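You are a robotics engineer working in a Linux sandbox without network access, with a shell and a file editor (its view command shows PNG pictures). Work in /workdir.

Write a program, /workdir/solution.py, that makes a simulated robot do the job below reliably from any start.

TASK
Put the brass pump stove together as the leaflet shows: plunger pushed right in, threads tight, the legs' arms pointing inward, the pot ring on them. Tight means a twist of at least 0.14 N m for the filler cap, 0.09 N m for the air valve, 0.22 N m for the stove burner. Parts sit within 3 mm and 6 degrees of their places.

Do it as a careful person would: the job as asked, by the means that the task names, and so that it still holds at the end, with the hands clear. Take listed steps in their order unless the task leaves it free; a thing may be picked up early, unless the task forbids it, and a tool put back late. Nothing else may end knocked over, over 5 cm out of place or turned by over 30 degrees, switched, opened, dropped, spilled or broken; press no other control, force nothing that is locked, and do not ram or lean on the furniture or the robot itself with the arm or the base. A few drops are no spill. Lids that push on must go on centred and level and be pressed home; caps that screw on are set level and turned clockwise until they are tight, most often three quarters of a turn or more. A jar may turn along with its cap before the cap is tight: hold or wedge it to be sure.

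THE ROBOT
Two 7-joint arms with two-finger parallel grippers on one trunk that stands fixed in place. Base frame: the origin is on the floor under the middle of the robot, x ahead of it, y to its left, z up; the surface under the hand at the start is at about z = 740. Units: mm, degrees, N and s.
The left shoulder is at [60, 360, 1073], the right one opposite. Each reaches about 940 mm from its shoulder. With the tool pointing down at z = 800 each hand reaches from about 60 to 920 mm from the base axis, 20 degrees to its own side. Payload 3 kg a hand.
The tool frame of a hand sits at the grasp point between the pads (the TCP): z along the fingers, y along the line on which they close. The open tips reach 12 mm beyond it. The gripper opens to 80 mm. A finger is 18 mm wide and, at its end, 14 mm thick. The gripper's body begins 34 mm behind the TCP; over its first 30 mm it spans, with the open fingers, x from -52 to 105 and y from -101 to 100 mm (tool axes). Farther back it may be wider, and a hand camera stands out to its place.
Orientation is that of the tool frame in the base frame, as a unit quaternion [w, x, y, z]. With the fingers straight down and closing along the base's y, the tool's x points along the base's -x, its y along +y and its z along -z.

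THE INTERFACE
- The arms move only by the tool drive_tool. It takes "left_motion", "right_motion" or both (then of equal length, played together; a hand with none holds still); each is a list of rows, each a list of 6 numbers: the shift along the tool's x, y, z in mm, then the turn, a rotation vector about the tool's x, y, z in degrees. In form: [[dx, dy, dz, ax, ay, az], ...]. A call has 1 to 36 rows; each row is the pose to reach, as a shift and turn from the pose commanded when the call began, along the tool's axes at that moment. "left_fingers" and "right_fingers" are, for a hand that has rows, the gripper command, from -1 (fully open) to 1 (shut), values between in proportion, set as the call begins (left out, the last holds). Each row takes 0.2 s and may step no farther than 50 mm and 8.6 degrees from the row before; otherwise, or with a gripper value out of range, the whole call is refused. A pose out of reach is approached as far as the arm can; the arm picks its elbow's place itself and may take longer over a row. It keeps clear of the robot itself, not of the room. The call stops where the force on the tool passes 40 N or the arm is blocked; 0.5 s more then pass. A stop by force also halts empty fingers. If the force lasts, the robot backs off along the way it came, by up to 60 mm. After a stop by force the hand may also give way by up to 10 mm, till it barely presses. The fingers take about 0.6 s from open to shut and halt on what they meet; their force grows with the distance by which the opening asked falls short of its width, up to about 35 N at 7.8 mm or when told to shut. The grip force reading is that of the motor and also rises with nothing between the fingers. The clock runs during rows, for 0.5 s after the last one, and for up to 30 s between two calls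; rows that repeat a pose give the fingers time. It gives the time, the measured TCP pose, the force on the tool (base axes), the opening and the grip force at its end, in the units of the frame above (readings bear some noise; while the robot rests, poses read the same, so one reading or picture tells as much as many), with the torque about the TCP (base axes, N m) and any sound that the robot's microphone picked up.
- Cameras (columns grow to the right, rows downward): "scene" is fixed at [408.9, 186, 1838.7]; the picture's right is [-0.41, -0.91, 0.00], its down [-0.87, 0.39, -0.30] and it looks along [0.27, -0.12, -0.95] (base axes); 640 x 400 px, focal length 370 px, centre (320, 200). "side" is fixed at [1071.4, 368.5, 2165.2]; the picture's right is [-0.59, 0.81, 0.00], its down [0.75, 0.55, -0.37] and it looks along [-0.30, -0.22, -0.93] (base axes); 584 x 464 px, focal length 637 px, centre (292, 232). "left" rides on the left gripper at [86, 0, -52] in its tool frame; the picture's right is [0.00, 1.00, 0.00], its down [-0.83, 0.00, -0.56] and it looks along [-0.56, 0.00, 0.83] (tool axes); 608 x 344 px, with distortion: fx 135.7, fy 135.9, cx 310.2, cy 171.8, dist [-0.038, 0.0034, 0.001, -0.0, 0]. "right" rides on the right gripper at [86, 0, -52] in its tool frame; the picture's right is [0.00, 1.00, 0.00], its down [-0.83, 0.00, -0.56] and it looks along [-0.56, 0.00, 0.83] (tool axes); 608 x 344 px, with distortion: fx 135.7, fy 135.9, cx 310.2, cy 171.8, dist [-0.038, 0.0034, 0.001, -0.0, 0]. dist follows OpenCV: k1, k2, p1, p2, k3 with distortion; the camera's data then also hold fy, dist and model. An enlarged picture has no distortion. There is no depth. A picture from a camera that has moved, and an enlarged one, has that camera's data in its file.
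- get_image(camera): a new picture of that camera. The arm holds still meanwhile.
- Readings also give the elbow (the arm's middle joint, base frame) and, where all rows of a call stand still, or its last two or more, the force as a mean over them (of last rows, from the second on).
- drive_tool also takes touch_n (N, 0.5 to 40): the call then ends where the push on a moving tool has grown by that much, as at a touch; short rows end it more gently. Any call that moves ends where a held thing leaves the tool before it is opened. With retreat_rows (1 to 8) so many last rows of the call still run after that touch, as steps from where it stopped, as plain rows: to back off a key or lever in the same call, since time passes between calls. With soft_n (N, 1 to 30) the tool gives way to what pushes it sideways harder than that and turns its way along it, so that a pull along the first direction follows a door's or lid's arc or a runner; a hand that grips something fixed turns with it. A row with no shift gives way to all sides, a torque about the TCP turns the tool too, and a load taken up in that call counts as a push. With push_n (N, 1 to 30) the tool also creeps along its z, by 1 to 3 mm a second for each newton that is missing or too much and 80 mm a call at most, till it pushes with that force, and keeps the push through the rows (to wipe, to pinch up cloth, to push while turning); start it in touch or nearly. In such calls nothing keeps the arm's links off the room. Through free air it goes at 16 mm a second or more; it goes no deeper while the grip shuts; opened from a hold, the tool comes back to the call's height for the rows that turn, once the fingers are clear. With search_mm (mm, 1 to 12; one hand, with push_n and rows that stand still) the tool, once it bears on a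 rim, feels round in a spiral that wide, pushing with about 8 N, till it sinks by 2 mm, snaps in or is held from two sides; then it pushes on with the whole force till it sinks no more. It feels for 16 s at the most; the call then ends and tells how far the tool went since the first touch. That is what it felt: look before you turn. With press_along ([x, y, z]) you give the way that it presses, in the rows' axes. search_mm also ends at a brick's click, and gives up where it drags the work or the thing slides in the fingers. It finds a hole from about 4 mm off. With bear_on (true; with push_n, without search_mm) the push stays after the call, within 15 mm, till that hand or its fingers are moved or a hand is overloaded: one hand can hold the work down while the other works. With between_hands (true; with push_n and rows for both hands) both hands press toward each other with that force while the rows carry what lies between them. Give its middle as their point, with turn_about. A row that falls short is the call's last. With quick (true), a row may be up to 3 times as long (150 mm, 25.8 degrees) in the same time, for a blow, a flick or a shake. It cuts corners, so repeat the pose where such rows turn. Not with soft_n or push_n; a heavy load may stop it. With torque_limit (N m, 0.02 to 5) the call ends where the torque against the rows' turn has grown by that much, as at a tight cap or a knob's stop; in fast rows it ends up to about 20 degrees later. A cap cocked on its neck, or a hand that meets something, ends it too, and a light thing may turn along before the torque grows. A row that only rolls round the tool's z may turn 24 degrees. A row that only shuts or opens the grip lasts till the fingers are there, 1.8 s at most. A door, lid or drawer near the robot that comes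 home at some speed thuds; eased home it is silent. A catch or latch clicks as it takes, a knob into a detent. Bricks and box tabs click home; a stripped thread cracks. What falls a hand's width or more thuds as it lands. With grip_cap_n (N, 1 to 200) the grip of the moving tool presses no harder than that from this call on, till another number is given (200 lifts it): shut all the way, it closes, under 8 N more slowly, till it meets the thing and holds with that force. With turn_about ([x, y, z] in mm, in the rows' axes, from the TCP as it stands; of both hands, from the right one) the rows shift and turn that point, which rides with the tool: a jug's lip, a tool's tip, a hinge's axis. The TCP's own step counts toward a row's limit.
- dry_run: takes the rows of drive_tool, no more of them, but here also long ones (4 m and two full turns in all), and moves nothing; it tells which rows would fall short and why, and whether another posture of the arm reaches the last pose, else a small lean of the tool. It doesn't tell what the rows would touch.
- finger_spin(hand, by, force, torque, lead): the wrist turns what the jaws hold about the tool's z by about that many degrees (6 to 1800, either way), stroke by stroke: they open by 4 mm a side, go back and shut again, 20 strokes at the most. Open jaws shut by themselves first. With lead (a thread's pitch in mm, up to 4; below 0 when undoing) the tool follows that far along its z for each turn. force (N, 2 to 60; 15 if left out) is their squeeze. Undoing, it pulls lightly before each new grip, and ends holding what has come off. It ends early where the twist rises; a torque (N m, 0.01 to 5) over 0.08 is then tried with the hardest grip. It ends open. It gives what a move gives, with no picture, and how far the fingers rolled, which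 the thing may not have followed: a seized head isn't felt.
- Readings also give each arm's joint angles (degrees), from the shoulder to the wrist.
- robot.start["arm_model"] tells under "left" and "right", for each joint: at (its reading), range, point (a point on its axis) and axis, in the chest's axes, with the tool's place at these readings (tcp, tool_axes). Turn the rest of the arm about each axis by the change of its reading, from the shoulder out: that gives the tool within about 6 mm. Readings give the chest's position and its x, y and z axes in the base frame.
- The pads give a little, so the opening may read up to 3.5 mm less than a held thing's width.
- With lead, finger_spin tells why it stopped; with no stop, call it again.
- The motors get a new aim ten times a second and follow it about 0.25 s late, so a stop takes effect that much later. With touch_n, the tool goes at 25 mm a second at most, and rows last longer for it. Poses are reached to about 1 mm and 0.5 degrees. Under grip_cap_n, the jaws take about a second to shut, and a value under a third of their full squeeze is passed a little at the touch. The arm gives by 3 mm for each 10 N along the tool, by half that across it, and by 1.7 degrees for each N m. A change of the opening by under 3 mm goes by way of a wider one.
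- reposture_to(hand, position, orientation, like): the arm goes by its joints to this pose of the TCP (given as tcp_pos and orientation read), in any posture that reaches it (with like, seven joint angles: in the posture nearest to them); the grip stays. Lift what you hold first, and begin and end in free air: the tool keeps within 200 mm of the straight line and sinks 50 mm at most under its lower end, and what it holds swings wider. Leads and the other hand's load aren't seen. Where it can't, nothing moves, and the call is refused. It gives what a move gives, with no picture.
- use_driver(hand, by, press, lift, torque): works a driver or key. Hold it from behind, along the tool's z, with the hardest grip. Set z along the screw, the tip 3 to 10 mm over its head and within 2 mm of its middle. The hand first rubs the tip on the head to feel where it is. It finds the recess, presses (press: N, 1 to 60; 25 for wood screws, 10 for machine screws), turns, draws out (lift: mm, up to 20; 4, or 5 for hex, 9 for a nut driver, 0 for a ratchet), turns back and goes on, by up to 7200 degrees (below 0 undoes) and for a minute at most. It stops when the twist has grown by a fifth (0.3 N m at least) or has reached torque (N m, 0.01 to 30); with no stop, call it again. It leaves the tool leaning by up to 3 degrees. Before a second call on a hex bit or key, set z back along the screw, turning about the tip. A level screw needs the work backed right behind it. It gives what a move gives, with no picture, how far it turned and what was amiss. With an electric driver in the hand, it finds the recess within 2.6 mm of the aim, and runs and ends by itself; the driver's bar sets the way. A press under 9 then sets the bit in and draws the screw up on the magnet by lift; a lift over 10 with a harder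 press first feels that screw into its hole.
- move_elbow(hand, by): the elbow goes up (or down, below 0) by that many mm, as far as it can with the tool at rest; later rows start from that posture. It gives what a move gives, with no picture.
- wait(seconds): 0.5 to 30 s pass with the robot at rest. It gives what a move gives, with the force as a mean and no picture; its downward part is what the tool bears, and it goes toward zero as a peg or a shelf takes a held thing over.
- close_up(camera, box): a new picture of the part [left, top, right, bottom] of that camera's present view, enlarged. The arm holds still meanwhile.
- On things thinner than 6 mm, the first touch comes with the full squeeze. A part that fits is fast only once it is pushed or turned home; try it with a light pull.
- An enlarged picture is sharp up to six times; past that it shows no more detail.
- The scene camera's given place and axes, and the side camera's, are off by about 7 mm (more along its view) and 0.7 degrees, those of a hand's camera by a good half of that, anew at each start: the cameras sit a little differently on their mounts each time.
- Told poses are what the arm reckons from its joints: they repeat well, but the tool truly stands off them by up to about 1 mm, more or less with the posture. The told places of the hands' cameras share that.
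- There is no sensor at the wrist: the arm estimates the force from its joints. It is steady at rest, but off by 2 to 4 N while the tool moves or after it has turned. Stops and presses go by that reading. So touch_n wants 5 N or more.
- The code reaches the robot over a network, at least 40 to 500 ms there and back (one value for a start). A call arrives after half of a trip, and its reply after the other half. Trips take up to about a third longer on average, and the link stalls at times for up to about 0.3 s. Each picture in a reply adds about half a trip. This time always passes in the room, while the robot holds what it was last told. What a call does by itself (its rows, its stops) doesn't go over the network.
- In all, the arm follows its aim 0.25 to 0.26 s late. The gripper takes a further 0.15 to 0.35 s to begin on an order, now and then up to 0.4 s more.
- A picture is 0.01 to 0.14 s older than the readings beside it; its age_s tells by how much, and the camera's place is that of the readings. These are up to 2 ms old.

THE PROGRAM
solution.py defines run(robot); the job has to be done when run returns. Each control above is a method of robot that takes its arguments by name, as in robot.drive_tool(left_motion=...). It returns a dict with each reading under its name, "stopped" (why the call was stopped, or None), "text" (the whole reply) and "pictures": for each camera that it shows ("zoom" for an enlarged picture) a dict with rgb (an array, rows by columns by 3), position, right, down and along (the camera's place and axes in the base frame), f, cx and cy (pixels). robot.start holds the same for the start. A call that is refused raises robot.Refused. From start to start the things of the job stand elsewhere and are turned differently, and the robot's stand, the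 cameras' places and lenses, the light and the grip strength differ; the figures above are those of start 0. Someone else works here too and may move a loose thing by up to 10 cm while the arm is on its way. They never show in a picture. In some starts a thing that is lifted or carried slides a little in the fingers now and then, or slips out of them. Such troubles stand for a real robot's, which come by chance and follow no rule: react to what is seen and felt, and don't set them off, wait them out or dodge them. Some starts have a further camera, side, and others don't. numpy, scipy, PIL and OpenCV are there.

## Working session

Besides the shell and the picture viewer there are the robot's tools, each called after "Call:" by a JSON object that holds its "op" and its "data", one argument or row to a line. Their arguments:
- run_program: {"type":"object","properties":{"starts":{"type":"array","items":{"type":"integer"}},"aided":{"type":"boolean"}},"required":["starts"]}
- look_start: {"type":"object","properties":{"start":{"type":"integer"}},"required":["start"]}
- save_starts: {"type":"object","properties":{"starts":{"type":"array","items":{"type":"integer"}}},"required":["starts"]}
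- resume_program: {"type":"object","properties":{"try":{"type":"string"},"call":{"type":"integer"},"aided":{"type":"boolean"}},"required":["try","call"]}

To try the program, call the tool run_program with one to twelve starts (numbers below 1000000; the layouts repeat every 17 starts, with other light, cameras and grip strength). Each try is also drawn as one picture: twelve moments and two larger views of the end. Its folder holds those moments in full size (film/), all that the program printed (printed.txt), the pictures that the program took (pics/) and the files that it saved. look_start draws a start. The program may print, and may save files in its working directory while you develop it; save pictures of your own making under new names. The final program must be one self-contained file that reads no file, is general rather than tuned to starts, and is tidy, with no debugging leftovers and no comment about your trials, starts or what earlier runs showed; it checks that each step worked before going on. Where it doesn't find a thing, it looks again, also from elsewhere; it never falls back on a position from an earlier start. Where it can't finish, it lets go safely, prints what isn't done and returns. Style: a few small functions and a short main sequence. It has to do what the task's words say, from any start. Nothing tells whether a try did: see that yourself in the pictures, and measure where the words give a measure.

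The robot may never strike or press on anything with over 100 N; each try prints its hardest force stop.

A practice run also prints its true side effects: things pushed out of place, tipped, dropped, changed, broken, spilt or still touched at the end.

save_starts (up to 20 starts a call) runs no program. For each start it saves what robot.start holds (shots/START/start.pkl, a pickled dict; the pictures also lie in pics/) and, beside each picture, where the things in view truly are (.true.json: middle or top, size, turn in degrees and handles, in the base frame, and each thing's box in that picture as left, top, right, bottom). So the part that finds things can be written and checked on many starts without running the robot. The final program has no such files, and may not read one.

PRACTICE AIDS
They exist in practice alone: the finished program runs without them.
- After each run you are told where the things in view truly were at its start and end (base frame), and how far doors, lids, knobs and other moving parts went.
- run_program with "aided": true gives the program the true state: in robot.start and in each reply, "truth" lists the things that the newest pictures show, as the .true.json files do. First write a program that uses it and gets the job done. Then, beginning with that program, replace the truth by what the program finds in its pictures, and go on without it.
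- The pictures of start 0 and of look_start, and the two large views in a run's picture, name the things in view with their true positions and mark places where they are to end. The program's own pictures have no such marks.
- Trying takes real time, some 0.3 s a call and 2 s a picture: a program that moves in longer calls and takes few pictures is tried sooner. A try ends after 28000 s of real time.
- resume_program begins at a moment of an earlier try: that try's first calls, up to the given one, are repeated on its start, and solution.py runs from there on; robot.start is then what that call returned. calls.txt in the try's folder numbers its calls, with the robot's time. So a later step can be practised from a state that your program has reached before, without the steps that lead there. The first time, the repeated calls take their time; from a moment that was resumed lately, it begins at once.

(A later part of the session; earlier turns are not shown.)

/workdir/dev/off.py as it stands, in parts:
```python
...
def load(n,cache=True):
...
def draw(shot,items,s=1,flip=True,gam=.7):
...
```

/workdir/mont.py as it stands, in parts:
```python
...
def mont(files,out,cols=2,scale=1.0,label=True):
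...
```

```bash
cd /workdir && cat src/d_vision.py src/e_arm.py src/f_calib.py
```

```text
# ---------------------------------------------------------------- pictures


def sample(image, pixels):
    """Bilinear values of an image at an array of (column, row) pairs with two leading axes."""
    return cv2.remap(image, pixels.astype(np.float32), None, cv2.INTER_LINEAR)


def joined(tiles, size):
    """Overlapping pictures from one camera pose as a single picture of even brightness."""
    whole = dict(tiles[0], cx=size[0] / 2)
    total, weight = np.zeros((*size[::-1], 3), np.float32), np.full((*size[::-1], 1), 1e-6, np.float32)
    for tile in tiles:
        ratio = whole["f"] / tile["f"]
        warp = np.c_[ratio * np.eye(2), [whole[key] - 0.5 - ratio * (tile[key] - 0.5) for key in ("cx", "cy")]]
        inward = ndimage.distance_transform_cdt(ndimage.binary_erosion(np.ones(tile["rgb"].shape[:2]), iterations=2))
        layers = cv2.warpAffine(np.dstack([tile["rgb"], inward]).astype(np.float32), warp, size, flags=cv2.INTER_CUBIC)
        rgb, inward = layers[..., :3], layers[..., 3:].clip(0)
        shared = ((inward > 1) & (weight > 1))[..., 0]
        gain = (total / weight)[shared].mean(0) / rgb[shared].mean(0) if shared.any() else 1
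        total, weight = total + gain * rgb * inward, weight + inward
    return dict(whole, rgb=(total / weight).clip(0, 255).round().astype(np.uint8))


class Shot:
    """A picture with its camera's pose, its edges and the (shape, pose) screens in front of it."""

    def __init__(self, picture, pose, screens=()):
        self.rgb, self.pose, self.screens = picture["rgb"], pose, list(screens)
        self.focal, self.centre = picture["f"], np.array([picture["cx"], picture["cy"]]) - 0.5
        self.size = np.array(self.rgb.shape[1::-1])
        r, g, b = cv2.split(np.log(self.rgb.astype(np.float32) + 30))
        channels = cv2.merge([cv2.GaussianBlur(c, (0, 0), blur) for c, blur in
                              (((r + 2 * g + b) / 4, 0.9), (2 * (r - g), 1.3), ((r + g) / 2 - b, 1.3))])
        gx, gy = cv2.Scharr(channels, -1, 1, 0) / 32, cv2.Scharr(channels, -1, 0, 1) / 32
        slope = cv2.merge([(gx * gx - gy * gy).sum(2), 2 * (gx * gy).sum(2)])
        noise = max(np.median(np.linalg.norm(slope, axis=2)), 0.003 ** 2)
        self.slope = slope / np.float32(9 * noise)
        self.fields = {}

    @property
    def eye(self):
        return self.pose[:3, 3]

    def project(self, points):
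        p = (points - self.eye) @ self.pose[:3, :3]
        return p[..., :2] / np.maximum(p[..., 2:], 1) * self.focal + self.centre

    def scale(self, point):
        """Pixels to a millimetre at the point."""
        return self.focal / max((point - self.eye) @ self.pose[:3, 2], 1)

    def frames(self, pixels, margin=4):
        return ((pixels > margin) & (pixels < self.size - margin)).all(-1)

    def field(self, blur):
        """Thin edges as vectors at twice their normal's angle, spread over about `blur` pixels."""
        blur = 1.4 ** max(round(np.log(blur) / np.log(1.4)), 0)
        if not self.fields:
            power, twice = cv2.cartToPolar(*cv2.split(self.slope))
            normal = cv2.merge([np.cos(twice / 2), np.sin(twice / 2)])
            here = grid(*map(np.arange, power.shape))[..., ::-1]
            crest = (power >= sample(power, here + normal)) & (power >= sample(power, here - normal))
            self.fields[0] = self.slope * (crest / (power + 1))[..., None]
        if blur not in self.fields:
            field = cv2.GaussianBlur(self.fields[0], (0, 0), blur) * np.float32(2.5 * blur)
            self.fields[blur] = field / np.maximum(np.linalg.norm(field, axis=2, keepdims=True), 1)
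        return self.fields[blur]

    def trace(self, shape, pose, screens=()):
        """The shape's outline in this picture: points, pixels, normals, doubled normals and weights."""
        points, vectors, weights = shape.outline(pose, self.eye, [*self.screens, *screens])
        pixels = self.project(points)
        normals = unit(self.project(points + 0.1 * vectors) - pixels) @ [[0, 1], [-1, 0]]
        doubled = np.c_[normals[:, 0] ** 2 - normals[:, 1] ** 2, 2 * normals.prod(1)]
        inside = self.frames(pixels)
        return [a[inside] for a in (points, pixels, normals, doubled, weights)]

    def nearest_edges(self, pixels, normals, doubled, slack):
        """How far along each normal the best edge lies, and how well it matches (0 to 1)."""
        offsets = np.arange(-int(2.5 * slack) - 2, int(2.5 * slack) + 3)
        slope = sample(self.slope, pixels[:, None] + offsets[:, None] * normals[:, None])
        power, aligned = np.linalg.norm(slope, axis=2) + 1e-9, np.einsum("nkj,nj->nk", slope, doubled).clip(0)
        quality = (aligned / power) ** 4 * power / (power + 1)
        height = np.sqrt(aligned)
        rise, fall = height[:, 1:-1] - height[:, :-2], height[:, 1:-1] - height[:, 2:]
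        crest = (rise > 0) & (fall >= 0)
        distance = offsets[1:-1] + crest * 0.5 * (rise - fall) / np.maximum(rise + fall, 1e-9)
        match = crest * quality[:, 1:-1] * np.exp(-0.5 * (distance / slack) ** 2)
        best = np.arange(len(pixels)), match.argmax(1)
        return distance[best], match[best]


@dataclass
class Fit:
    pose: np.ndarray
    share: float
    length: float


FREE, FLAT, SLIDE = (10, 10, 10, 10, 10, 10), (10, 10, 0.3, 0, 0, 10), (10, 10, 10, 0, 0, 0)


def refine(shape, pose, shots, freedom=FREE, slacks=(2, 1.4, 1, 0.7, 0.5, 0.4, 0.4), screens=()):
    """Draws the outline onto the pictures' edges. The fit tells which share of its length lies on edges."""
    freedom = np.array(freedom, float)
    for slack in slacks:
        middle = apply(pose, shape.middle)
        matrix, pull, matched, length = np.eye(6), np.zeros(6), 0.0, 1e-6
        for shot in shots:
            points, pixels, normals, doubled, weights = shot.trace(shape, pose, screens)
            if len(points) < 5:
                continue
            width = max(slack * shot.scale(middle), 0.9)
            distance, match = shot.nearest_edges(pixels, normals, doubled, width)
            by_shift = np.einsum("nkj,nj->nk", shot.project(points[:, None] + 0.1 * np.eye(3)) - pixels[:, None],
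                                 normals) * 10
            jacobian = np.c_[by_shift, np.radians(np.cross(points - middle, by_shift))] * freedom / width
            matrix += jacobian.T @ (jacobian * (weights * match)[:, None])
            pull += jacobian.T @ (weights * match * distance / width)
            matched, length = matched + weights @ match, length + weights.sum()
        pose = about(middle, as_pose(freedom * np.linalg.solve(matrix + 30 * np.eye(6), pull))) @ pose
    return Fit(pose, matched / length, length)


def sweep(shape, pose, shots, reach, step, screens=(), axes=EYE[:2, :3]):
    """The best fit among the shifts of a pose along the axes, by up to `reach` each way."""
    span = np.arange(-int(reach / step), int(reach / step) + 1) * step
    shifts = grid(*[span] * len(axes)).reshape(-1, len(axes)) @ axes
    middle, score, length = apply(pose, shape.middle), np.zeros(len(shifts)), 1e-6
    for shot in shots:
        points, _, _, doubled, weights = shot.trace(shape, pose, screens)
        if len(points) < 5:
            continue
        few = np.searchsorted(weights.cumsum(), (np.arange(90) + 0.5) / 90 * weights.sum())
        p = (((points[few] - shot.eye) @ shot.pose[:3, :3]).astype(np.float32)
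             + (shifts @ shot.pose[:3, :3]).astype(np.float32)[:, None])
        values = sample(shot.field(0.7 * step * shot.scale(middle)),
                        p[..., :2] * (shot.focal / np.maximum(p[..., 2:], 1)) + shot.centre.astype(np.float32))
        score += values.reshape(len(shifts), -1) @ doubled[few].ravel().astype(np.float32) * weights.sum() / 90
        length += weights.sum()
    return Fit(shift(*shifts[score.argmax()]) @ pose, score.max() / length, length)


# ---------------------------------------------------------------- arms

UP, DOWN = EYE[2, :3], turn(y=180)
MOUNT = shift(86.4, 0, -52.5) @ turn(y=-34.2) @ turn(z=90)
FINGER = [box(-8.3, 8.3, 0, 9.4, -4.1, 11.3), box(-8.3, 8.3, 9.4, 14.3, -4.1, 11.3),
          rod(1, -8.3, 8.3, [(0.6, -11), (11.9, -11), (-1.3, 9.9), (-9, 9.9)],
              shift(0, 17, -14) @ turn(z=90) @ turn(x=90))]
ONE_FINGER, PALM = Shape(*FINGER), Shape(box(-30, 30, -102, 102, -100, -32), spacing=4)


class Trouble(Exception):
    """A step has not gone as it should."""


def finger_places(opening):
    return shift(y=opening / 2), turn(z=180) @ shift(y=opening / 2)


def upright(x, y, z, yaw=0.0):
    """The pose of a tool that points straight down."""
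    return shift(x, y, z) @ turn(z=yaw) @ DOWN


def lean_and_yaw(pose):
    lean = unit(np.cross(-UP, pose[:3, 2])) * angle(-UP, pose[:3, 2])
    return np.r_[lean[:2], heading(-(turn(*-lean) @ pose)[:3, 0])]


@dataclass
class Posture:
    forearm: np.ndarray
    roll: float
    swing: float
    strain: float


class Arm:
    """One arm with its gripper, its camera and its latest readings."""

    def __init__(self, robot, side):
        start = robot.start
        self.robot, self.side, self.sign = robot, side, 1 if side == "left" else -1
        self.shoulder = np.add(start["chest position"], start["arm_model"][side]["point"][0])
        self.lens = {key: start["pictures"][side][key] for key in ("f", "cx", "cy", "dist")}
        self.frame = np.array(start["pictures"][side]["rgb"].shape[1::-1])
        self.home = upright(400, 320 * self.sign, 1080)
        self.mount, self.load, self.hold = MOUNT, None, EYE
        self.note(start)

    def note(self, reply):
        w, *xyz = reply[f"{self.side}_orientation"]
        self.pose = as_pose([*reply[f"{self.side}_tcp_pos"], *Rotation.from_quat([*xyz, w]).as_rotvec(degrees=True)])
        self.width, self.elbow = reply[f"{self.side}_grip_width"], reply[f"{self.side}_elbow"]
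        self.roll = self.sign * reply[f"{self.side}_joint angles"][6]
        self.twist = -self.pose[:3, 2] @ reply[f"{self.side}_torque"]

    def posture(self, pose):
        """How the arm stands at a pose with its elbow up. The strain is endless where it cannot."""
        z, forward = pose[:3, 2], pose[:3, 3] - 207 * pose[:3, 2] - self.shoulder
        hub = forward
        for _ in range(4):
            hinge = unit(cross(forward, z))
            wrist = hub - 88 * cross(z, hinge)
            span, level = np.linalg.norm(wrist), unit(cross(UP, wrist))
            droop = 12.1 + np.degrees(np.arccos(min((span ** 2 + 392.8 ** 2 - 326.6 ** 2) / (785.6 * span), 1)))
            forward = apply(turn(*droop * level), wrist / span)
        roll = wrap(np.degrees(np.arctan2(-pose[:3, 0] @ hinge, pose[:3, 1] @ hinge)) + 45 * self.sign)
        bend, side = angle(forward, z), angle(hinge, level)
        used = np.array([(span - 670) / 46, (abs(roll) - 105) / 45, (45 + side / 3 - bend) / 40, (side - 60) / 60])
        forearm = shift(*self.shoulder + wrist)
        forearm[:3, :3] = np.c_[forward, hinge, cross(forward, hinge)]
        return Posture(forearm, roll - 45 * self.sign, heading(wrist),
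                       (used.clip(0) ** 2).sum() if used.max() <= 1 else np.inf)

    def line(self, start, goal, step):
        """Poses on the straight way to the goal, turning the way round that the wrist allows."""
        first, last = (np.r_[pose[:3, 3], lean_and_yaw(pose)] for pose in (start, goal))
        a, b = self.posture(start), self.posture(goal)
        expected = first[5] + b.roll + b.swing - a.roll - a.swing
        last[5] = expected + wrap(last[5] - expected)
        change = last - first
        turning = np.hypot(*change[3:5]) + abs(change[5])
        count = int(max(np.linalg.norm(change[:3]) / step, turning / min(step, 7))) + 1
        return [shift(*v[:3]) @ turn(*v[3:5]) @ upright(0, 0, 0, v[5]) for v in np.linspace(first, last, count + 1)[1:]]

    def drive(self, rows, **options):
        """Plays rows and tells whether they were stopped."""
        reply = self.robot.drive_tool(**{f"{self.side}_motion": np.array(rows, float).tolist()}, **options)
        self.note(reply)
        return bool(reply["stopped"])

    def follow(self, poses, **options):
        """Goes through the poses, in as few calls as may be, and tells whether it was stopped."""
        while poses:
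            rows = (as_row(inv(self.pose) @ pose) for pose in poses[:36])
            rows = list(takewhile(lambda row: np.linalg.norm(row[3:]) < 150, rows))
            if self.drive(rows, **options):
                return True
            poses = poses[len(rows):]
        return False

    def glide(self, goal, step=8, **options):
        return self.follow(self.line(self.pose, goal, step), **options)

    def set_fingers(self, opening, force=200):
        self.drive([np.zeros(6)], grip_cap_n=force, **{f"{self.side}_fingers": 1 - min(opening, 80) / 40})

    def screens(self):
        """The hand and its load, as what hides things from the camera."""
        own = [(PALM, EYE), *((ONE_FINGER, at) for at in finger_places(self.width))]
        return [(shape, self.pose @ at) for shape, at in own]

    def enlarge(self, middle, width):
        """An enlarged picture about a pixel. Its camera's place also gives the steadiest reading of the pose."""
        half = self.frame / 2 * np.clip(width / self.frame[0], 1 / 6, 1)
        middle = np.clip(middle, half, self.frame - half)
        corners = np.r_[middle - half, middle + half].round().astype(int).tolist()
        picture = self.robot.close_up(camera=self.side, box=corners)["pictures"]["zoom"]
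        axes = Rotation.from_matrix(np.c_[picture["right"], picture["down"], picture["along"]])
        self.pose = as_pose([*picture["position"], *axes.as_rotvec(degrees=True)]) @ inv(MOUNT)
        return picture

    def shoot(self, points, margin=10):
        """A shot that frames the points, with so many mm to spare."""
        rays = apply(inv(self.pose @ self.mount), points)[:, None] + margin * np.c_[SQUARE, np.zeros(4)]
        flat = (rays[..., :2] / np.maximum(rays[..., 2:], 20)).reshape(-1, 2)
        squared, (k1, k2, *_) = (flat ** 2).sum(1, keepdims=True), self.lens["dist"]
        pixels = flat * (1 + k1 * squared + k2 * squared ** 2) * self.lens["f"] + [self.lens["cx"], self.lens["cy"]]
        width = (np.ptp(pixels, axis=0) * self.frame[0] / self.frame).max()
        picture = self.enlarge((pixels.min(0) + pixels.max(0)) / 2, width)
        return Shot(picture, self.pose @ self.mount, self.screens())

    def panorama(self):
        """Four enlarged pictures joined into one wide shot."""
        tiles = [self.enlarge(middle, 156) for middle in product((235, 385), (96, 180))]
        return Shot(joined(tiles, (1140, 650)), self.pose @ self.mount, self.screens())


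# ---------------------------------------------------------------- the cameras' mounts

OPEN_FINGERS = Shape(*(Solid(s.profile, s.section, at @ s.at) for s in FINGER for at in finger_places(80)))


def mount_by_fingers(mount, picture):
    """The mount, shifted till the open fingers lie where the picture shows them."""
    shots = [Shot(picture, mount)]
    rough = sweep(OPEN_FINGERS, EYE, shots, 12, 1.2, axes=np.eye(3))
    return inv(refine(OPEN_FINGERS, rough.pose, shots, SLIDE, (1, 0.6, 0.4, 0.3, 0.2, 0.2)).pose) @ mount


def common_spots(shots):
    """For pairs of shots: their numbers and the rays, in each camera's frame, to spots that both show."""
    sift, found = cv2.SIFT_create(1200, contrastThreshold=0.015), []
    for shot in shots:
        spots, looks = sift.detectAndCompute(cv2.cvtColor(shot.rgb, cv2.COLOR_RGB2GRAY), None)
        pixels = np.reshape([spot.pt for spot in spots], (-1, 2)) - 0.25
        found.append((unit(np.c_[pixels - shot.centre, np.full(len(pixels), shot.focal)]), looks))
    for i, j in combinations(range(len(shots)), 2):
        if np.linalg.norm(shots[i].eye - shots[j].eye) > 50 and min(len(found[i][0]), len(found[j][0])) > 1:
            pairs = [(best.queryIdx, best.trainIdx) for best, second in
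                     cv2.BFMatcher().knnMatch(found[i][1], found[j][1], k=2) if best.distance < 0.7 * second.distance]
            first, second = np.array(pairs, int).reshape(-1, 2).T
            yield i, j, found[i][0][first], found[j][0][second]


def calibrate(views, finger_pictures):
    """Turns each camera on its mount till the rays to common spots meet, and corrects the (arm, shot) views."""
    arms, spots = list(finger_pictures), list(common_spots([shot for _, shot in views]))
    tools = [shot.pose @ inv(arm.mount) for arm, shot in views]
    mounts = [mount_by_fingers(arm.mount, finger_pictures[arm]) for arm in arms]

    def set_mounts(turns):
        for arm, mount, degrees in zip(arms, mounts, turns.reshape(-1, 3)):
            arm.mount = turn(*degrees) @ mount
        for (arm, shot), tool in zip(views, tools):
            shot.pose = tool @ arm.mount

    def misses(turns):
        set_mounts(turns)
        errors = [turns / 4]
        for i, j, first, second in spots:
            a, b = views[i][1].pose, views[j][1].pose
            planes = unit(np.cross(a[:3, 3] - b[:3, 3], first @ a[:3, :3].T))
            errors.append(np.degrees((planes * (second @ b[:3, :3].T)).sum(1)))
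        return np.concatenate(errors)

    turns = np.zeros(3 * len(arms))
    for spread in (1, 0.3, 0.1):
        turns = least_squares(misses, turns, loss="cauchy", f_scale=spread).x
    set_mounts(turns)
```

```bash
cd /workdir && cat dev/off.py dev/t2.py dev/e7.py dev/models.py dev/fitm.py dev/lib0.py mont.py lay.py
```

```text
# offline helpers on recorded surveys
import sys,glob,pickle,time,json;sys.path.insert(0,'/workdir/dev');sys.path.insert(0,'/workdir')
from mont import mont
for f in sorted(glob.glob('/workdir/src/*.py')):exec(compile(open(f).read(),f,'exec'))
np.set_printoptions(suppress=True,linewidth=200,precision=2)
STARTS=(0,2,3,4,5,7,8,9,11,12,14,16)
class FakeRobot:
    def __init__(s,n):s.start=pickle.load(open(f'/workdir/shots/{n}/start.pkl','rb'))
def load(n,cache=True):
    L=pickle.load(open(f'/workdir/runs/020_start{n}/log.pkl','rb'));r=FakeRobot(n);A={s:Arm(r,s) for s in('left','right')};V=[];F={};truth={}
    for p in L:
        a=A[p['side']];a.pose,a.width=p['tool'],p['width']
        if p['tag']=='fing':F[a]=p;continue
        V.append((a,Shot(p,a.pose@MOUNT,a.screens())));V[-1][1].tag=p['tag']
        for t in p.get('truth') or []:truth[t['name'],tuple(t['centre'])]=t
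    for f in glob.glob(f'/workdir/shots/{n}/pics/*.true.json'):
        j=json.load(open(f))
        for t in (j if isinstance(j,list) else j['things']):truth[t['name'],tuple(t['centre'])]=t
    fn=f'/workdir/runs/020_start{n}/mounts.pkl'
    if cache:
        M=pickle.load(open(fn,'rb'))
        for a,s in V:s.pose=s.pose@inv(MOUNT)@M[a.side]
    else:
        calibrate(V,F);pickle.dump({s:a.mount for s,a in A.items()},open(fn,'wb'))
    return A,[s for _,s in V],list(truth.values())
def draw(shot,items,s=1,flip=True,gam=.7):
    im=cv2.resize((255*(shot.rgb/255)**gam).astype('u1'),None,fx=s,fy=s,interpolation=cv2.INTER_CUBIC)
    for k,(sh,T) in enumerate(items):
        pts,px,n,d,w=shot.trace(sh,T,items[:k]+items[k+1:])
        if len(px)==0:continue
        _,m=shot.nearest_edges(px,n,d,max(.9,.4*shot.scale(apply(T,sh.middle))))
        for u,q in zip(px,m):
            x,y=np.round((u+.5)*s-.5).astype(int);im[y,x]=(0,255,0) if q>.4 else (255,0,255)
    return im[::-1,::-1].copy() if flip else im
from off import *
import models
SH={'filler cap':models.make('cap'),'spirit dish':models.make('dish'),'flame ring':models.make('ring'),'flame spreader':models.make('spreader'),'pot ring':models.make('pot')}
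for n in map(int,sys.argv[1:]):
    t0=time.time();A,S,T=load(n,False);t1=time.time();E=[];R=[]
    for t in T:
        if t['name'] in SH and t['tilt']==0:
            sh=SH[t['name']];P=shift(*t['centre'])@turn(z=t['yaw'])@shift(*-sh.middle);P[2,3]=min((740,752,762),key=lambda z:abs(z-P[2,3]));F=refine(sh,P,S,SLIDE);E.append(np.r_[F.pose[:3,3]-P[:3,3],F.share])
            for s in S:
                G=refine(sh,F.pose,[s],SLIDE,(1.5,1,.7))
                if G.length>100:R.append(np.linalg.norm(np.cross(G.pose[:3,3]-F.pose[:3,3],unit(s.eye-P[:3,3]))))
    print(n,'t%.0f'%(t1-t0),*[as_row(a.mount@inv(MOUNT)) for a in A.values()],'err',np.mean(E,0),'view res %.2f %.2f'%(np.median(R),np.percentile(R,90)))
def run(robot):
    import pickle
    arms=[Arm(robot,s) for s in('left','right')];L=[]
    for a,o in(arms,arms[::-1]):
        o.glide(o.home,45)
        for x,y,yaw,lean in((550,110,-12,0),(710,130,-10,12),(720,350,8,12),(550,360,10,0)):
            a.glide(upright(x,a.sign*y,1080,a.sign*yaw)@turn(y=-lean)@shift(*-MOUNT[:3,3]),45)
            s=a.panorama();L.append(dict(side=a.side,tag='pan',rgb=s.rgb,f=s.focal,cx=s.centre[0]+.5,cy=s.centre[1]+.5,tool=a.pose,width=a.width))
            if y>300:L.append(dict(a.enlarge((310,236),180),side=a.side,tag='fing',tool=a.pose,width=a.width))
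            r=robot.close_up(camera=a.side,box=[200,140,420,264]);L.append(dict(r['pictures']['zoom'],side=a.side,tag='cal',tool=a.pose,width=a.width,truth=r.get('truth')))
    pickle.dump(L,open('log.pkl','wb'))
# parametrised models for measuring
import sys;sys.path.insert(0,'/workdir/dev');sys.path.insert(0,'/workdir')
import pickle
from mont import mont
for f in('a_geom','b_shape','d_vision'):exec(open(f'/workdir/src/{f}.py').read())
M={}
def model(sp=1.5,**d):
    def w(f):M[f.__name__]=(f,d,sp);return f
    return w
@model(R=15,g=8.7,h=13,r=7,H=22,ti=2.9,tc=4.4,bi=9.5,bc=11.5)
def cap(R,g,h,r,H,ti,tc,bi,bc):return [Solid([(0,9),(bi,9),(bi,bc-bi),(bc,0),(R,0),(R,h),(r,h),(r,H),(tc,H),(ti,H-tc+ti),(ti,13),(0,13)])]
@model(sp=1,r=2.6,R=6,a=8,b=12,c=18,H=28,w=14,w0=5.5,t=1.6)
def valve(r,R,a,b,c,H,w,w0,t):return [Solid([(0,0),(r,0),(r,a),(R,a),(R,b),(0,b)],polygon(24)),rod(1,-t,t,np.array([(w0,b),(w,c),(w,H),(-w,H),(-w,c),(-w0,b)])-[0,20],shift(z=20)@turn(x=90))]
@model(R=24,rb=21,c=3,H=12,ri=21,f=3,h=4.2)
def dish(R,rb,c,H,ri,f,h):return [Solid([(h,0),(rb,0),(R,c),(R,H),(ri,H),(ri,f),(h,f)])]
@model(R=27.5,rb=25.2,c=8,H=18,ri=24.5,rib=20.8)
def ring(R,rb,c,H,ri,rib):return [Solid([(rib,0),(rb,0),(R,c),(R,H),(ri,H)])]
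@model(R=16,h=13.7,H=17,m=16.2)
def spreader(R,h,H,m):return [Solid([(0,8),(12.3,8),(12.3,1.5),(13.8,0),(R,0),(R,h),(9,m),(0,H)])]
@model(n=9,nh=15,r=7.2,rh=24,t=3,tr=14.7,P=24,p0=43.5,p1=46.5,D=20,d1=59,dc=17.5,d2=61,B=11.8,b1=66.5,bc=10.3,H=68)
def burner(n,nh,r,rh,t,tr,P,p0,p1,D,d1,dc,d2,B,b1,bc,H):
    return [Solid([(0,13),(3.6,13),(3.6,1.6),(5.2,0),(n,0),(n,nh),(0,nh)],polygon(6)),rod(r,nh-2,rh,polygon(24)),Solid([(0,p0),(P,p0),(P,p1),(D,p1),(D,d1),(dc,d2),(B,d2),(B,b1),(bc,H),(0,H)]),
     *[rod(t,28,p0+2,polygon(12),turn(z=a)@shift(tr)) for a in(0,90,180,270)]]
@model(c=7.4,cl=11,r=2.7,b0=57.5,b=7.6,k0=70,K=11,k1=88,kc=8.5,H=91,cc=5.5,c0=2.5,bc=5,b1=60.5)
def plunger(c,cl,r,b0,b,k0,K,k1,kc,H,cc,c0,bc,b1):return [Solid([(0,0),(cc,0),(c,c0),(c,cl),(r,cl),(r,b0),(bc,b0),(b,b1),(b,k0),(K,k0),(K,k1),(kc,H),(0,H)],polygon(24))]
@model(sp=2,w=3.5,a0=157,a1=166,L=50.5,t0=169,H=173,tw=2,aw=3.5)
def leg(w,a0,a1,L,t0,H,tw,aw):return [Solid([(0,0),(2,0),(w,2),(w,t0),(tw,H),(0,H)],SQUARE),box(-L,0,-aw,aw,a0,a1)]
@model(sp=3,R=77.5,r=62.5,h=10,H=13,w=3,n0=64,n1=78)
def pot(R,r,h,H,w,n0,n1):return [Solid([(r,0),(R,0),(R,h),(r,h)],polygon(96)),*[box(n0,n1,-w,w,8,H,turn(z=a)) for a in range(0,360,60)]]
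@model(sp=3,R=80,z0=6,z1=53,r2=62,z2=69,z3=79,z4=81.5,rr=9,rh=100,sr=3.4,sh=116,nr=9,nh=86,nR=56,ni=6.5,S=89,so=7,sc=5.5,si=4,sz=56,tr=11,tz=32,tl=109,ti=8,tc=10,na=-120)
def tank(R,z0,z1,r2,z2,z3,z4,rr,rh,sr,sh,nr,nh,nR,ni,S,so,sc,si,sz,tr,tz,tl,ti,tc,na):
    return [Solid([(0,z0),(R-3,z0),(R-.9,z0+.9),(R,z0+3),(R,z1-1.5),(R-1.2,z1+1.1),(r2,z2),(30,z3),(0,z4)],polygon(96)),Solid([(0,75),(rr,75),(rr,rh),(sr,rh),(sr,sh),(0,sh)],polygon(24)),
     Solid([(0,60),(nr,60),(nr,nh),(ni,nh),(ni,nh-.1),(0,nh-.1)],polygon(24),turn(z=na)@shift(nR)),
     Solid([(0,70),(tr,70),(tr,tl),(tc,tl),(ti,tl-tc+ti),(ti,75),(0,75)],polygon(24),shift(z=tz)@turn(y=90)),
     *[Solid([(0,0),(so,0),(so,sz),(sc,sz),(si,sz-sc+si),(si,16),(0,16)],SQUARE,turn(z=a)@shift(S)) for a in(60,180,300)]]
def make(n,**k):f,d,sp=M[n];return Shape(*f(**{**d,**k}),spacing=sp)
def draw(shot,items,s=1,flip=True):
    im=cv2.resize((255*(shot.rgb/255)**.7).astype('u1'),None,fx=s,fy=s,interpolation=cv2.INTER_CUBIC)
    for sh,T in items:
        pts,px,n,d,w=shot.trace(sh,T)
        if len(px)==0:continue
        _,m=shot.nearest_edges(px,n,d,max(.9,.4*shot.scale(apply(T,sh.middle))))
        for u,q in zip(px,m):
            x,y=np.round((u+.5)*s-.5).astype(int);im[y,x]=(0,255,0) if q>.4 else (255,0,255)
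    return im[::-1,::-1].copy() if flip else im
@model(sp=3,X=135,Y=120,hx=108,h=10,hz=42,y0=20,cx=-94,ky=-41,kw=16,kz=27,uy=34,uw=12.4,uz=30.6,t=3)
def bboard(X,Y,hx,h,hz,y0,cx,ky,kw,kz,uy,uw,uz,t):
    return [box(-X,X,-Y,Y,0,12),*[rod(h,11,hz,SQUARE,shift(hx,y0-y)) for y in(0,60,120)],box(cx-kw,cx+kw,ky-t,ky+t,11,22),box(cx-kw,cx+kw,uy-t,uy+t,11,25.6),
      *[box(cx+s*(kw-2.3)-2.3,cx+s*(kw-2.3)+2.3,ky-t,ky+t,11,kz) for s in(1,-1)],*[box(cx+s*(uw-2.3)-2.3,cx+s*(uw-2.3)+2.3,uy-t,uy+t,25,uz) for s in(1,-1)]]
@model(sp=3,X=135,Y=120,r0=-23,r1=113,ry=33,rw=4,rz=22,px=-80,py=0,pr=8,pz=24,pi=3.5)
def gboard(X,Y,r0,r1,ry,rw,rz,px,py,pr,pz,pi):
    return [box(-X,X,-Y,Y,0,12),*[box(r0,r1,s*ry-rw,s*ry+rw,11,rz) for s in(1,-1)],Solid([(pi,11),(pr,11),(pr,pz),(pi,pz)],SLIM,shift(px,py))]
from models import *
import time
np.set_printoptions(suppress=True,linewidth=200,precision=2)
N=dict(cap='filler cap',valve='air valve',dish='spirit dish',ring='flame ring',spreader='flame spreader',burner='stove burner',plunger='pump plunger',leg='stove leg',pot='pot ring',tank='brass stove tank')
D={s:pickle.load(open(f'/workdir/runs/005_start{s}/cal.pkl','rb')) for s in(15,12,16)}
D[11]=pickle.load(open(f'/workdir/runs/004_start11/cal.pkl','rb'))
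def tpose(n,t,sh):
    c=(sh.low+sh.high)/2
    R=turn(z=t['yaw'])
    if n=='plunger':R=R@turn(x=-90)
    elif n=='leg':R=R@turn(y=-2)
    elif t['tilt']==180:R=R@turn(x=180)
    return shift(*t['centre'])@R@shift(*-c)
def fitparams(n,cases,iters=4,fix=()):
    f,d,sp=M[n];d0=dict(d);K=[k for k in d if k not in fix]
    for it in range(iters):
        sh=make(n);sl=[1,.6,.4,.3,.3,.3][it]
        Jp=[]
        for k in K:
            for e in(-1e-7,1e-7):
                P=np.concatenate([s.edges(sp) for s in f(**{**d,k:d[k]+e})])
                if len(P)==len(sh.pieces):break
            Jp.append((P[:,0]-sh.pieces[:,0])/e)
        Jp=np.stack(Jp,1);tree=cKDTree(sh.pieces[:,0]);H=np.eye(len(K))*.3;g=np.array([d0[k]-d[k] for k in K])*.3
        for c in cases:
            c[0]=refine(sh,c[0],c[1],slacks=(sl,)*3).pose;A=[];b=[];nv=len(c[1])
            for v,s in enumerate(c[1]):
                ax=s.pose[:3,:2];T=refine(sh,c[0],[s],SLIDE,(sl,sl)).pose;off=ax.T@(T[:3,3]-c[0][:3,3]);T=shift(*ax@off)@c[0]
                pts,px,nn,dd,w=s.trace(sh,T)
                if len(px)<5:continue
                sc=s.scale(apply(T,sh.middle));dist,m=s.nearest_edges(px,nn,dd,max(.9,sl*sc))
                bs=np.einsum("nkj,nj->nk",s.project(pts[:,None]+.1*np.eye(3))-px[:,None],nn)*10
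                i=tree.query(apply(inv(T),pts))[1];V=np.zeros((len(px),2*nv));V[:,2*v:2*v+2]=bs@ax
                W=np.sqrt(w*m)/sc
                A.append(np.c_[np.einsum('nkj,nj->nk',Jp[i],bs@T[:3,:3]),bs,np.radians(np.cross(pts-T[:3,3],bs)),V]*W[:,None]);b.append((dist+bs@ax@off)*W)
            A=np.concatenate(A);b=np.concatenate(b);HH=A.T@A+np.diag(np.r_[np.zeros(len(K)),[1e-3]*6,[1]*2*nv]);gg=A.T@b;k=len(K)
            S=HH[:k,k:]@np.linalg.inv(HH[k:,k:]);H+=HH[:k,:k]-S@HH[k:,:k];g+=gg[:k]-S@gg[k:]
        for k,x in zip(K,np.linalg.solve(H,g)):d[k]+=x
    print(n,', '.join(f'{k}={v:.2f}' for k,v in d.items()))
if __name__=='__main__':
  ims=[]
  for n in sys.argv[1:]:
    t0=time.time();sh=make(n);t1=time.time();cases=[]
    for s,L in D.items():
        P=[p for p in L if p['tag'] in(N[n],n)]
        ts=[t for p in P for t in p['truth'] if t['name']==N[n]]
        if not ts or ts[0]['tilt'] in(7,9) or (s==12 and n in('cap','valve')):continue
        S=[Shot(p,p['T']) for p in P];T=tpose(n,ts[-1],sh);t2=time.time()
        F=refine(sh,T,S);print(n,s,round(F.share,2),apply(F.pose,sh.middle)-apply(T,sh.middle),as_row(F.pose@inv(T))[3:],'t %.2f %.2f'%(t1-t0,time.time()-t2));cases.append([F.pose,S])
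    fitparams(n,cases);sh=make(n);print('  ',[round(refine(sh,*c).share,2) for c in cases])
    s=cases[-1][1][1];ims.append(draw(s,[(sh,refine(sh,cases[-1][0],[s],SLIDE).pose)]))
  mont(ims,'/workdir/v/a.png',3)
import numpy as np, pickle, time, cv2
from scipy.spatial.transform import Rotation as Rot
def unit(v): v=np.asarray(v,float); return v/np.linalg.norm(v)
def pose(p=(0,0,0),R=np.eye(3)):
    T=np.eye(4);T[:3,:3]=R;T[:3,3]=p;return T
def rv(v): return Rot.from_rotvec(v,degrees=True).as_matrix()
DOWN=np.diag([-1.,1,-1])
CAM=pose([86.7,0,-52.5],np.array([[0,1,0],[-.827,0,-.5622],[-.5622,0,.827]]).T)
class B:
    def __init__(s,robot):
        s.r=robot;s.s=dict(robot.start);s.log=[];s.t0=time.time()
    def call(s,name,**k):
        r=getattr(s.r,name)(**k)
        s.s.update({a:b for a,b in r.items()})
        return r
    def T(s,h):
        q=s.s[h+'_orientation'];return pose(s.s[h+'_tcp_pos'],Rot.from_quat([*q[1:],q[0]]).as_matrix())
    def move(s,h,T,step=40,f=None,**k):
        for it in range(5):
            D=np.linalg.inv(s.T(h))@T
            v=np.r_[D[:3,3],Rot.from_matrix(D[:3,:3]).as_rotvec(degrees=True)]
            n=int(max(np.linalg.norm(v[:3])/step,np.linalg.norm(v[3:])/8))+1
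            rows=[(v*(i+1)/n).tolist() for i in range(min(n,36))]
            if f is not None:k[h+'_fingers']=f
            r=s.call('drive_tool',**{h+'_motion':rows},**k)
            if n<=36 or r['stopped']:break
        D=np.linalg.inv(s.T(h))@T
        if r['stopped'] or np.linalg.norm(D[:3,3])>2: print('move',h,T[:3,3].round(),r['stopped'],D[:3,3].round(1))
        return r
    def grip(s,h,w,**k):
        return s.call('drive_tool',**{h+'_motion':[[0]*6],h+'_fingers':1-w/40},**k)
    def zoom(s,cam,box,tag=''):
        r=s.r.close_up(camera=cam,box=[int(b) for b in box]);p=dict(r['pictures']['zoom'])
        p.update(tag=tag,cam=cam,box=box,state={k:v for k,v in s.s.items() if k not in('pictures','text','truth')},truth=r.get('truth'))
        s.log.append(p);return p
    def look(s,h,P,size,tag=''):
        C=s.T(h)@CAM;q=np.linalg.inv(C)@[*P,1];x=q[:2]/q[2];r2=x@x
        u=x*(1-.038*r2+.0034*r2*r2)*135.8+[310.2,171.8]
        hh=max(135.8*size/2/np.linalg.norm(q[:3]),28.7);w=hh*608/344
        hh=min(hh,170);w=hh*608/344;u=np.clip(u,[w,hh],[608-w,344-hh])
        return s.zoom(h,[u[0]-w,u[1]-hh,u[0]+w,u[1]+hh],tag)
    def view(s,P,az,el,d):
        "tool pose whose camera looks at P from distance d; az = heading of view"
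        R=rv([0,0,az])@rv([0,el-55.8,0])@DOWN
        c=np.array(P)-d*(R@CAM[:3,2]);return pose(c-R@CAM[:3,3],R)
    def save(s): pickle.dump(s.log,open('log.pkl','wb'));print('real',time.time()-s.t0)
    def truth(s,n): return [t for t in s.r.start['truth'] if t['name']==n][0]
def show(b,h,tag,r=None):
    s=b.s;txt=''
    if r is not None:
        txt=' | '.join(l for l in r['text'].split('\n') if not l.startswith(('left_','right_','chest','time_s','left joints','right joints')))
    print(tag,s['time_s'],s[h+'_tcp_pos'],'F',s[h+'_ft_force'],'M',s[h+'_torque'],'w',s[h+'_grip_width'],s[h+'_finger_force'],txt[:400])
down=lambda p,yaw=0:pose(p,rv([0,0,yaw])@DOWN)
def tr(p,*names):print([(t['name'],t['centre'],t['yaw'],t['tilt']) for t in p['truth'] if any(n in t['name'] for n in names)])
def roll(b,h,deg,pitch=0,step=20,**k):
    n=int(abs(deg)/step-1e-6)+1
    return b.call('drive_tool',**{h+'_motion':[[0,0,pitch*deg/360*(i+1)/n,0,0,deg*(i+1)/n] for i in range(n)]},**k)
def q7(b,h):return b.s[h+'_joint angles'][6]
def things(b,h,P):return {t['name']:t for t in b.look(h,P,90)['truth']}
def rd(b,h,tag,P,name,n=2):
    M=np.array([b.s[h+'_torque']]+[b.call('wait',seconds=.5)[h+'_torque'] for _ in range(n)])
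    T=things(b,h,P);t=T.get(name,{});k=T.get('brass stove tank',{})
    print(tag,'M%.2f'%M[:,2].mean(),b.s[h+'_ft_force'],'w',b.s[h+'_grip_width'],'z',b.s[h+'_tcp_pos'][2],t.get('centre'),t.get('yaw'),t.get('tilt'),'tank',k.get('yaw'),'q7',q7(b,h))
def extra(r):return ' | '.join(l for l in r['text'].split('\n') if not l.startswith(('left_','right_','chest','time_s','left joints','right joints')))[:150]
import sys
from PIL import Image, ImageDraw
def mont(files,out,cols=2,scale=1.0,label=True):
    ims=[Image.open(f).convert('RGB') if isinstance(f,str) else Image.fromarray(f) for f in files]
    ims=[i.resize((int(i.width*scale),int(i.height*scale)),Image.LANCZOS) for i in ims]
    w=max(i.width for i in ims);h=max(i.height for i in ims)
    rows=(len(ims)+cols-1)//cols
    M=Image.new('RGB',(w*cols,h*rows))
    for k,i in enumerate(ims):
        M.paste(i,((k%cols)*w,(k//cols)*h))
        if label and isinstance(files[k],str): ImageDraw.Draw(M).text(((k%cols)*w+2,(k//cols)*h+2),files[k][-34:],fill=(255,255,0))
    M.save(out)
if __name__=='__main__':
    mont(sys.argv[4:],sys.argv[1],int(sys.argv[2]),float(sys.argv[3]))
import json,glob,pickle,numpy as np
T={}
for s in range(17):
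    d={}
    for f in glob.glob(f'shots/{s}/pics/*.true.json'):
        j=json.load(open(f))
        for t in (j if isinstance(j,list) else j['things']):
            d[(t['name'],tuple(t['centre']))]=t
    T[s]=list(d.values())
names=sorted({t['name'] for s in T for t in T[s]})
if __name__=='__main__':
  for n in names:
    print(n, {tuple(t['size']) for s in T for t in T[s] if t['name']==n})
    print(' | '.join(f"{s}:"+';'.join('%d,%d,%d y%d'%(*t['centre'],t['yaw'])+(' T%d'%t['tilt'] if t['tilt'] else '') for t in T[s] if t['name']==n) for s in T))
  for s in range(17):
    p=pickle.load(open(f'shots/{s}/start.pkl','rb'))
    print(s,p['chest position'],p['left_tcp_pos'],p['right_tcp_pos'],p['arm_model']['left']['point'][0],[(k,v['position'].round().tolist(),v['f'],v['rgb'].shape[:2]) for k,v in p['pictures'].items() if k!='right'])
```

View /workdir/start0/pics/000_side.png

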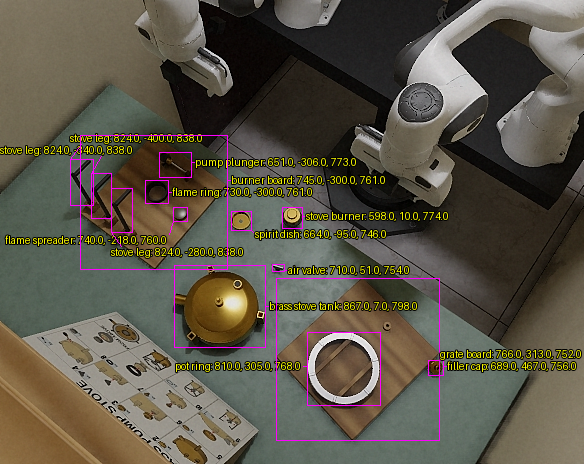

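```bash
cd /workdir && python3 lay.py | cut -c1-900 | head -44 | cut -c1-700 | head -30; cat > dev/t3.py <<'E'
from off import *
A,S,T=load(int(sys.argv[1]))
mont([draw(s,[]) for s in S if s.tag=='pan'],'/workdir/v/a.png',2,.7)
E
cd dev && OMP_NUM_THREADS=1 python3 t3.py 14
```

```text
air valve {(28.0, 12.0, 28.0)}
0:710,51,754 y109 | 1:754,504,766 y-10 | 2:921,236,754 y-84 | 3:568,380,754 y116 | 4:921,293,754 y151 | 5:752,431,754 y79 | 6:600,223,754 y-157 | 7:572,221,754 y66 | 8:651,452,766 y50 | 9:703,138,754 y-144 | 10:696,198,754 y-142 | 11:873,65,754 y14 | 12:704,212,766 y-22 | 13:574,232,754 y-136 | 14:590,441,754 y-77 | 15:604,527,754 y24 | 16:573,88,754 y65
brass stove tank {(205.0, 175.0, 116.0)}
0:867,7,798 y-66 | 1:776,99,798 y-108 | 2:776,10,798 y86 | 3:811,85,798 y16 | 4:701,39,798 y138 | 5:866,-7,798 y-78 | 6:815,9,798 y-138 | 7:865,10,798 y-90 | 8:884,28,798 y-100 | 9:850,-20,798 y31 | 10:776,22,798 y-112 | 11:705,-2,798 y-3 | 12:790,-69,798 y179 | 13:806,6,798 y-147 | 14:766,48,798 y138 | 15:816,99,798 y-180 | 16:800,-11,798 y20
burner board {(240.0, 270.0, 42.0)}
0:745,-300,761 y-90 | 1:754,-198,761 y-83 | 2:755,-311,761 y-80 | 3:745,-200,761 y-90 | 4:745,-250,761 y-90 | 5:747,-291,761 y-85 | 6:746,-325,761 y-92 | 7:743,-298,761 y-88 | 8:745,-250,761 y-90 | 9:745,-300,761 y-90 | 10:746,-275,761 y-89 | 11:745,-250,761 y-90 | 12:745,-300,761 y-90 | 13:745,-300,761 y-90 | 14:747,-266,761 y-89 | 15:745,-200,761 y-90 | 16:758,-315,761 y-96
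filler cap {(30.0, 30.0, 22.0)}
0:689,467,756 y-123 T28 | 1:572,357,751 y50 | 2:676,445,751 y-17 | 3:889,226,757 y-2 T30 | 4:803,233,763 y133 | 5:595,373,751 y-52 | 6:646,119,751 y-104 | 7:760,155,757 y71 T33 | 8:653,244,757 y-73 T34 | 9:664,440,751 y-123 | 10:627,492,751 y72 | 11:591,434,751 y-84 | 12:692,447,751 y-60 | 13:590,301,751 y-175 | 14:621,328,757 y159 T31 | 15:643,176,751 y41 | 16:691,440,751 y48 T180
flame ring {(55.0, 55.0, 18.0)}
0:730,-300,761 y-90 | 1:742,-172,761 y92 | 2:741,-314,761 y-80 | 3:739,-217,761 y-1 | 4:730,-250,761 y-90 | 5:707,-201,761 y-36 | 6:731,-324,761 y-92 | 7:728,-299,761 y-88 | 8:733,-203,761 y-105 | 9:747,-222,761 y115 | 10:731,-276,761 y-89 | 11:801,-150,761 y100 | 12:721,-214,761 y-161 | 13:730,-300,761 y-90 | 14:773,-152,761 y-73 | 15:730,-200,761 y-90 | 16:744,-313,761 y-96
flame spreader {(32.0, 32.0, 17.0)}
0:740,-218,760 y99 | 1:827,-113,760 y-28 | 2:901,-246,748 y51 | 3:687,-360,748 y146 | 4:600,-160,755 y-70 T32 | 5:692,-62,748 y132 | 6:698,-428,760 y115 | 7:660,-77,748 y142 | 8:585,-91,748 y-121 | 9:731,-470,748 y-36 T180 | 10:592,-333,748 y-77 | 11:928,-228,748 y-72 | 12:713,-451,748 y118 | 13:771,-453,748 y-163 | 14:563,-313,748 y-77 T180 | 15:868,-60,748 y152 | 16:817,-483,748 y-92
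grate board {(240.0, 270.0, 24.0)}
0:766,313,752 y-101 | 1:732,399,752 y-99 | 2:765,280,752 y-90 | 3:778,354,752 y-87 | 4: | 5: | 6:765,280,752 y-90 | 7:754,288,752 y-90 | 8:748,367,752 y-96 | 9:728,270,752 y-93 | 10:775,326,752 y-94 | 11:777,331,752 y-88 | 12:761,281,752 y-89 | 13:765,280,752 y-90 | 14:771,337,752 y-94 | 15:782,405,752 y-88 | 16:757,268,752 y-97
pot ring {(156.0, 156.0, 13.0)}
0:810,305,768 y-101 | 1:777,392,768 y-99 | 2:810,280,768 y-90 | 3:823,357,768 y-87 | 4:799,352,768 y-92 | 5:810,280,768 y-90 | 6:810,280,768 y-90 | 7:799,288,768 y-90 | 8:792,362,768 y-96 | 9:773,267,768 y-93 | 10:820,323,768 y-94 | 11:865,207,756 y-86 T7 | 12:830,156,758 y165 T9 | 13:810,280,768 y-90 | 14:815,334,768 y-94 | 15:827,407,768 y-88 | 16:802,262,768 y-97
pump plunger {(22.0, 22.0, 91.0)}
0:651,-306,773 y-180 T90 | 1:661,-214,773 y-173 T90 | 2:663,-333,773 y-170 T90 | 3:651,-206,773 y-180 T90 | 4:651,-255,773 y-180 T90 | 5:653,-304,773 y-175 T90 | 6:651,-327,773 y178 T90 | 7:649,-307,773 y-178 T90 | 8:651,-256,773 y-180 T90 | 9:651,-306,773 y-180 T90 | 10:651,-283,773 y-179 T90 | 11:651,-256,773 y-180 T90 | 12:651,-306,773 y-180 T90 | 13:651,-306,773 y-180 T90 | 14:653,-274,773 y-178 T90 | 15:651,-206,773 y-180 T90 | 16:664,-311,773 y174 T90
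spirit dish {(48.0, 48.0, 12.0)}
0:664,-95,746 y-141 | 1:645,367,758 y142 | 2:603,270,746 y17 | 3:589,448,746 y162 | 4:645,437,758 y170 | 5:618,251,753 y-165 T23 | 6:673,205,758 y-90 | 7:633,99,746 y39 | 8:714,517,746 y-44 | 9:630,-37,746 y-118 | 10:600,386,746 y-132 | 11:585,286,746 y-112 | 12:638,-40,746 y133 | 13:702,460,746 y62 | 14:780,456,758 y-92 | 15:601,275,746 y73 | 16:620,193,758 y38
stove burner {(48.0, 48.0, 68.0)}
0:598,10,774 y166 | 1:644,-312,786 y111 | 2:627,12,774 y105 | 3:794,-373,774 y145 | 4:877,-149,786 y-157 | 5:659,1,760 y-147 T73 | 6:586,-20,774 y0 | 7:733,-97,774 y-152 | 8:728,6,774 y-120 | 9:680,-483,760 y172 T73 | 10:598,83,774 y133 | 11:775,-402,774 y-162 | 12:635,-88,774 y-108 T180 | 13:689,-42,760 y141 T73 | 14:938,-219,774 y-134 | 15:582,-37,774 y2 | 16:667,-415,786 y79
stove leg {(54.0, 7.0, 173.0)}
0:824,-280,838 y0 T2;824,-340,838 y0 T2;824,-400,838 y0 T2 | 1:831,-168,838 y7 T2;838,-228,838 y7 T2;845,-288,838 y7 T2 | 2:830,-279,838 y10 T2;840,-338,838 y10 T2;850,-397,838 y10 T2 | 3:824,-180,838 y0 T2;824,-240,838 y0 T2;824,-300,838 y0 T2 | 4:824,-230,838 y0 T2;824,-290,838 y0 T2;824,-350,838 y0 T2 | 5:824,-265,838 y5 T2;829,-325,838 y5 T2;834,-385,838 y5 T2 | 6:826,-307,838 y-2 T2;824,-367,838 y-2 T2;822,-427,838 y-2 T2 | 7:822,-276,838 y2 T2;823,-336,838 y2 T2;825,-396,838 y2 T2 | 8:824,-230,838 y0 T2;824,-290,838 y0 T2;824,-350,838 y0 T2 | 9:824,-280,838 y0 T2;824,-340,838 y0 T2;824,-400,838 y0 T2 | 10:824,-254,838 y1 T2;825,-314,838 y1 T2;827,-374,838 y1 T2 | 11:824,-230,838 y0 T2;
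0 [0.0, -0.0, 1073.0] [502.3, 191.4, 1030.4] [578.5, -252.8, 1093.2] [60.0, 360.0, 0.0] [('scene', [409.0, 186.0, 1839.0], 369.9, (400, 640)), ('left', [416.0, 192.0, 1083.0], 135.7, (344, 608)), ('side', [1071.0, 368.0, 2165.0], 637.4, (464, 584))]
1 [-0.1, 0.0, 1072.9] [481.5, 266.4, 1055.4] [567.3, -190.0, 1106.8] [60.0, 360.0, 0.0] [('scene', [970.0, -406.0, 1650.0], 402.6, (400, 640)), ('left', [395.0, 266.0, 1108.0], 135.7, (344, 608)), ('side', [525.0, 278.0, 1817.0], 474.5, (464, 584))]
2 [-0.1, 0.0, 1073.0] [603.6, 165.0, 1074.4] [523.5, -241.1, 1048.7] [60.0, 360.0, 0.0] [('scene', [461.0, 88.0, 1824.0], 385.9, (400, 640)), ('left', [517.0, 165.0, 1127.0], 135.7, (344, 608)), ('side', [1083.0, -211.0, 2156.0], 611.8, (464, 584))]
3 [-0.1, -0.1, 1072.8] [641.2, 207.0, 1106.3] [519.0, -175.0, 1061.3] [60.0, 360.0, 0.0] [('scene', [311.0, 303.0, 2147.0], 549.5, (400, 640)), ('left', [555.0, 208.0, 1159.0], 135.7, (344, 608)), ('side', [444.0, -184.0, 1825.0], 583.1, (464, 584))]
4 [0.0, 0.1, 1073.1] [543.1, 147.9, 1128.2] [545.9, -327.1, 1097.7] [60.0, 360.0, 0.0] [('scene', [-76.0, 11.0, 1514.0], 322.9, (400, 640)), ('left', [456.0, 148.0, 1180.0], 135.7, (344, 608)), ('side', [848.0, -5.0, 2191.0], 637.4, (464, 584))]
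5 [0.1, -0.1, 1072.9] [515.6, 231.9, 1122.2] [553.0, -318.6, 1103.8] [60.0, 360.0, 0.0] [('scene', [556.0, -289.0, 1795.0], 426.2, (400, 640)), ('left', [429.0, 232.0, 1174.0], 135.7, (344, 608)), ('side', [535.0, 335.0, 1795.0], 342.3, (464, 584))]
```

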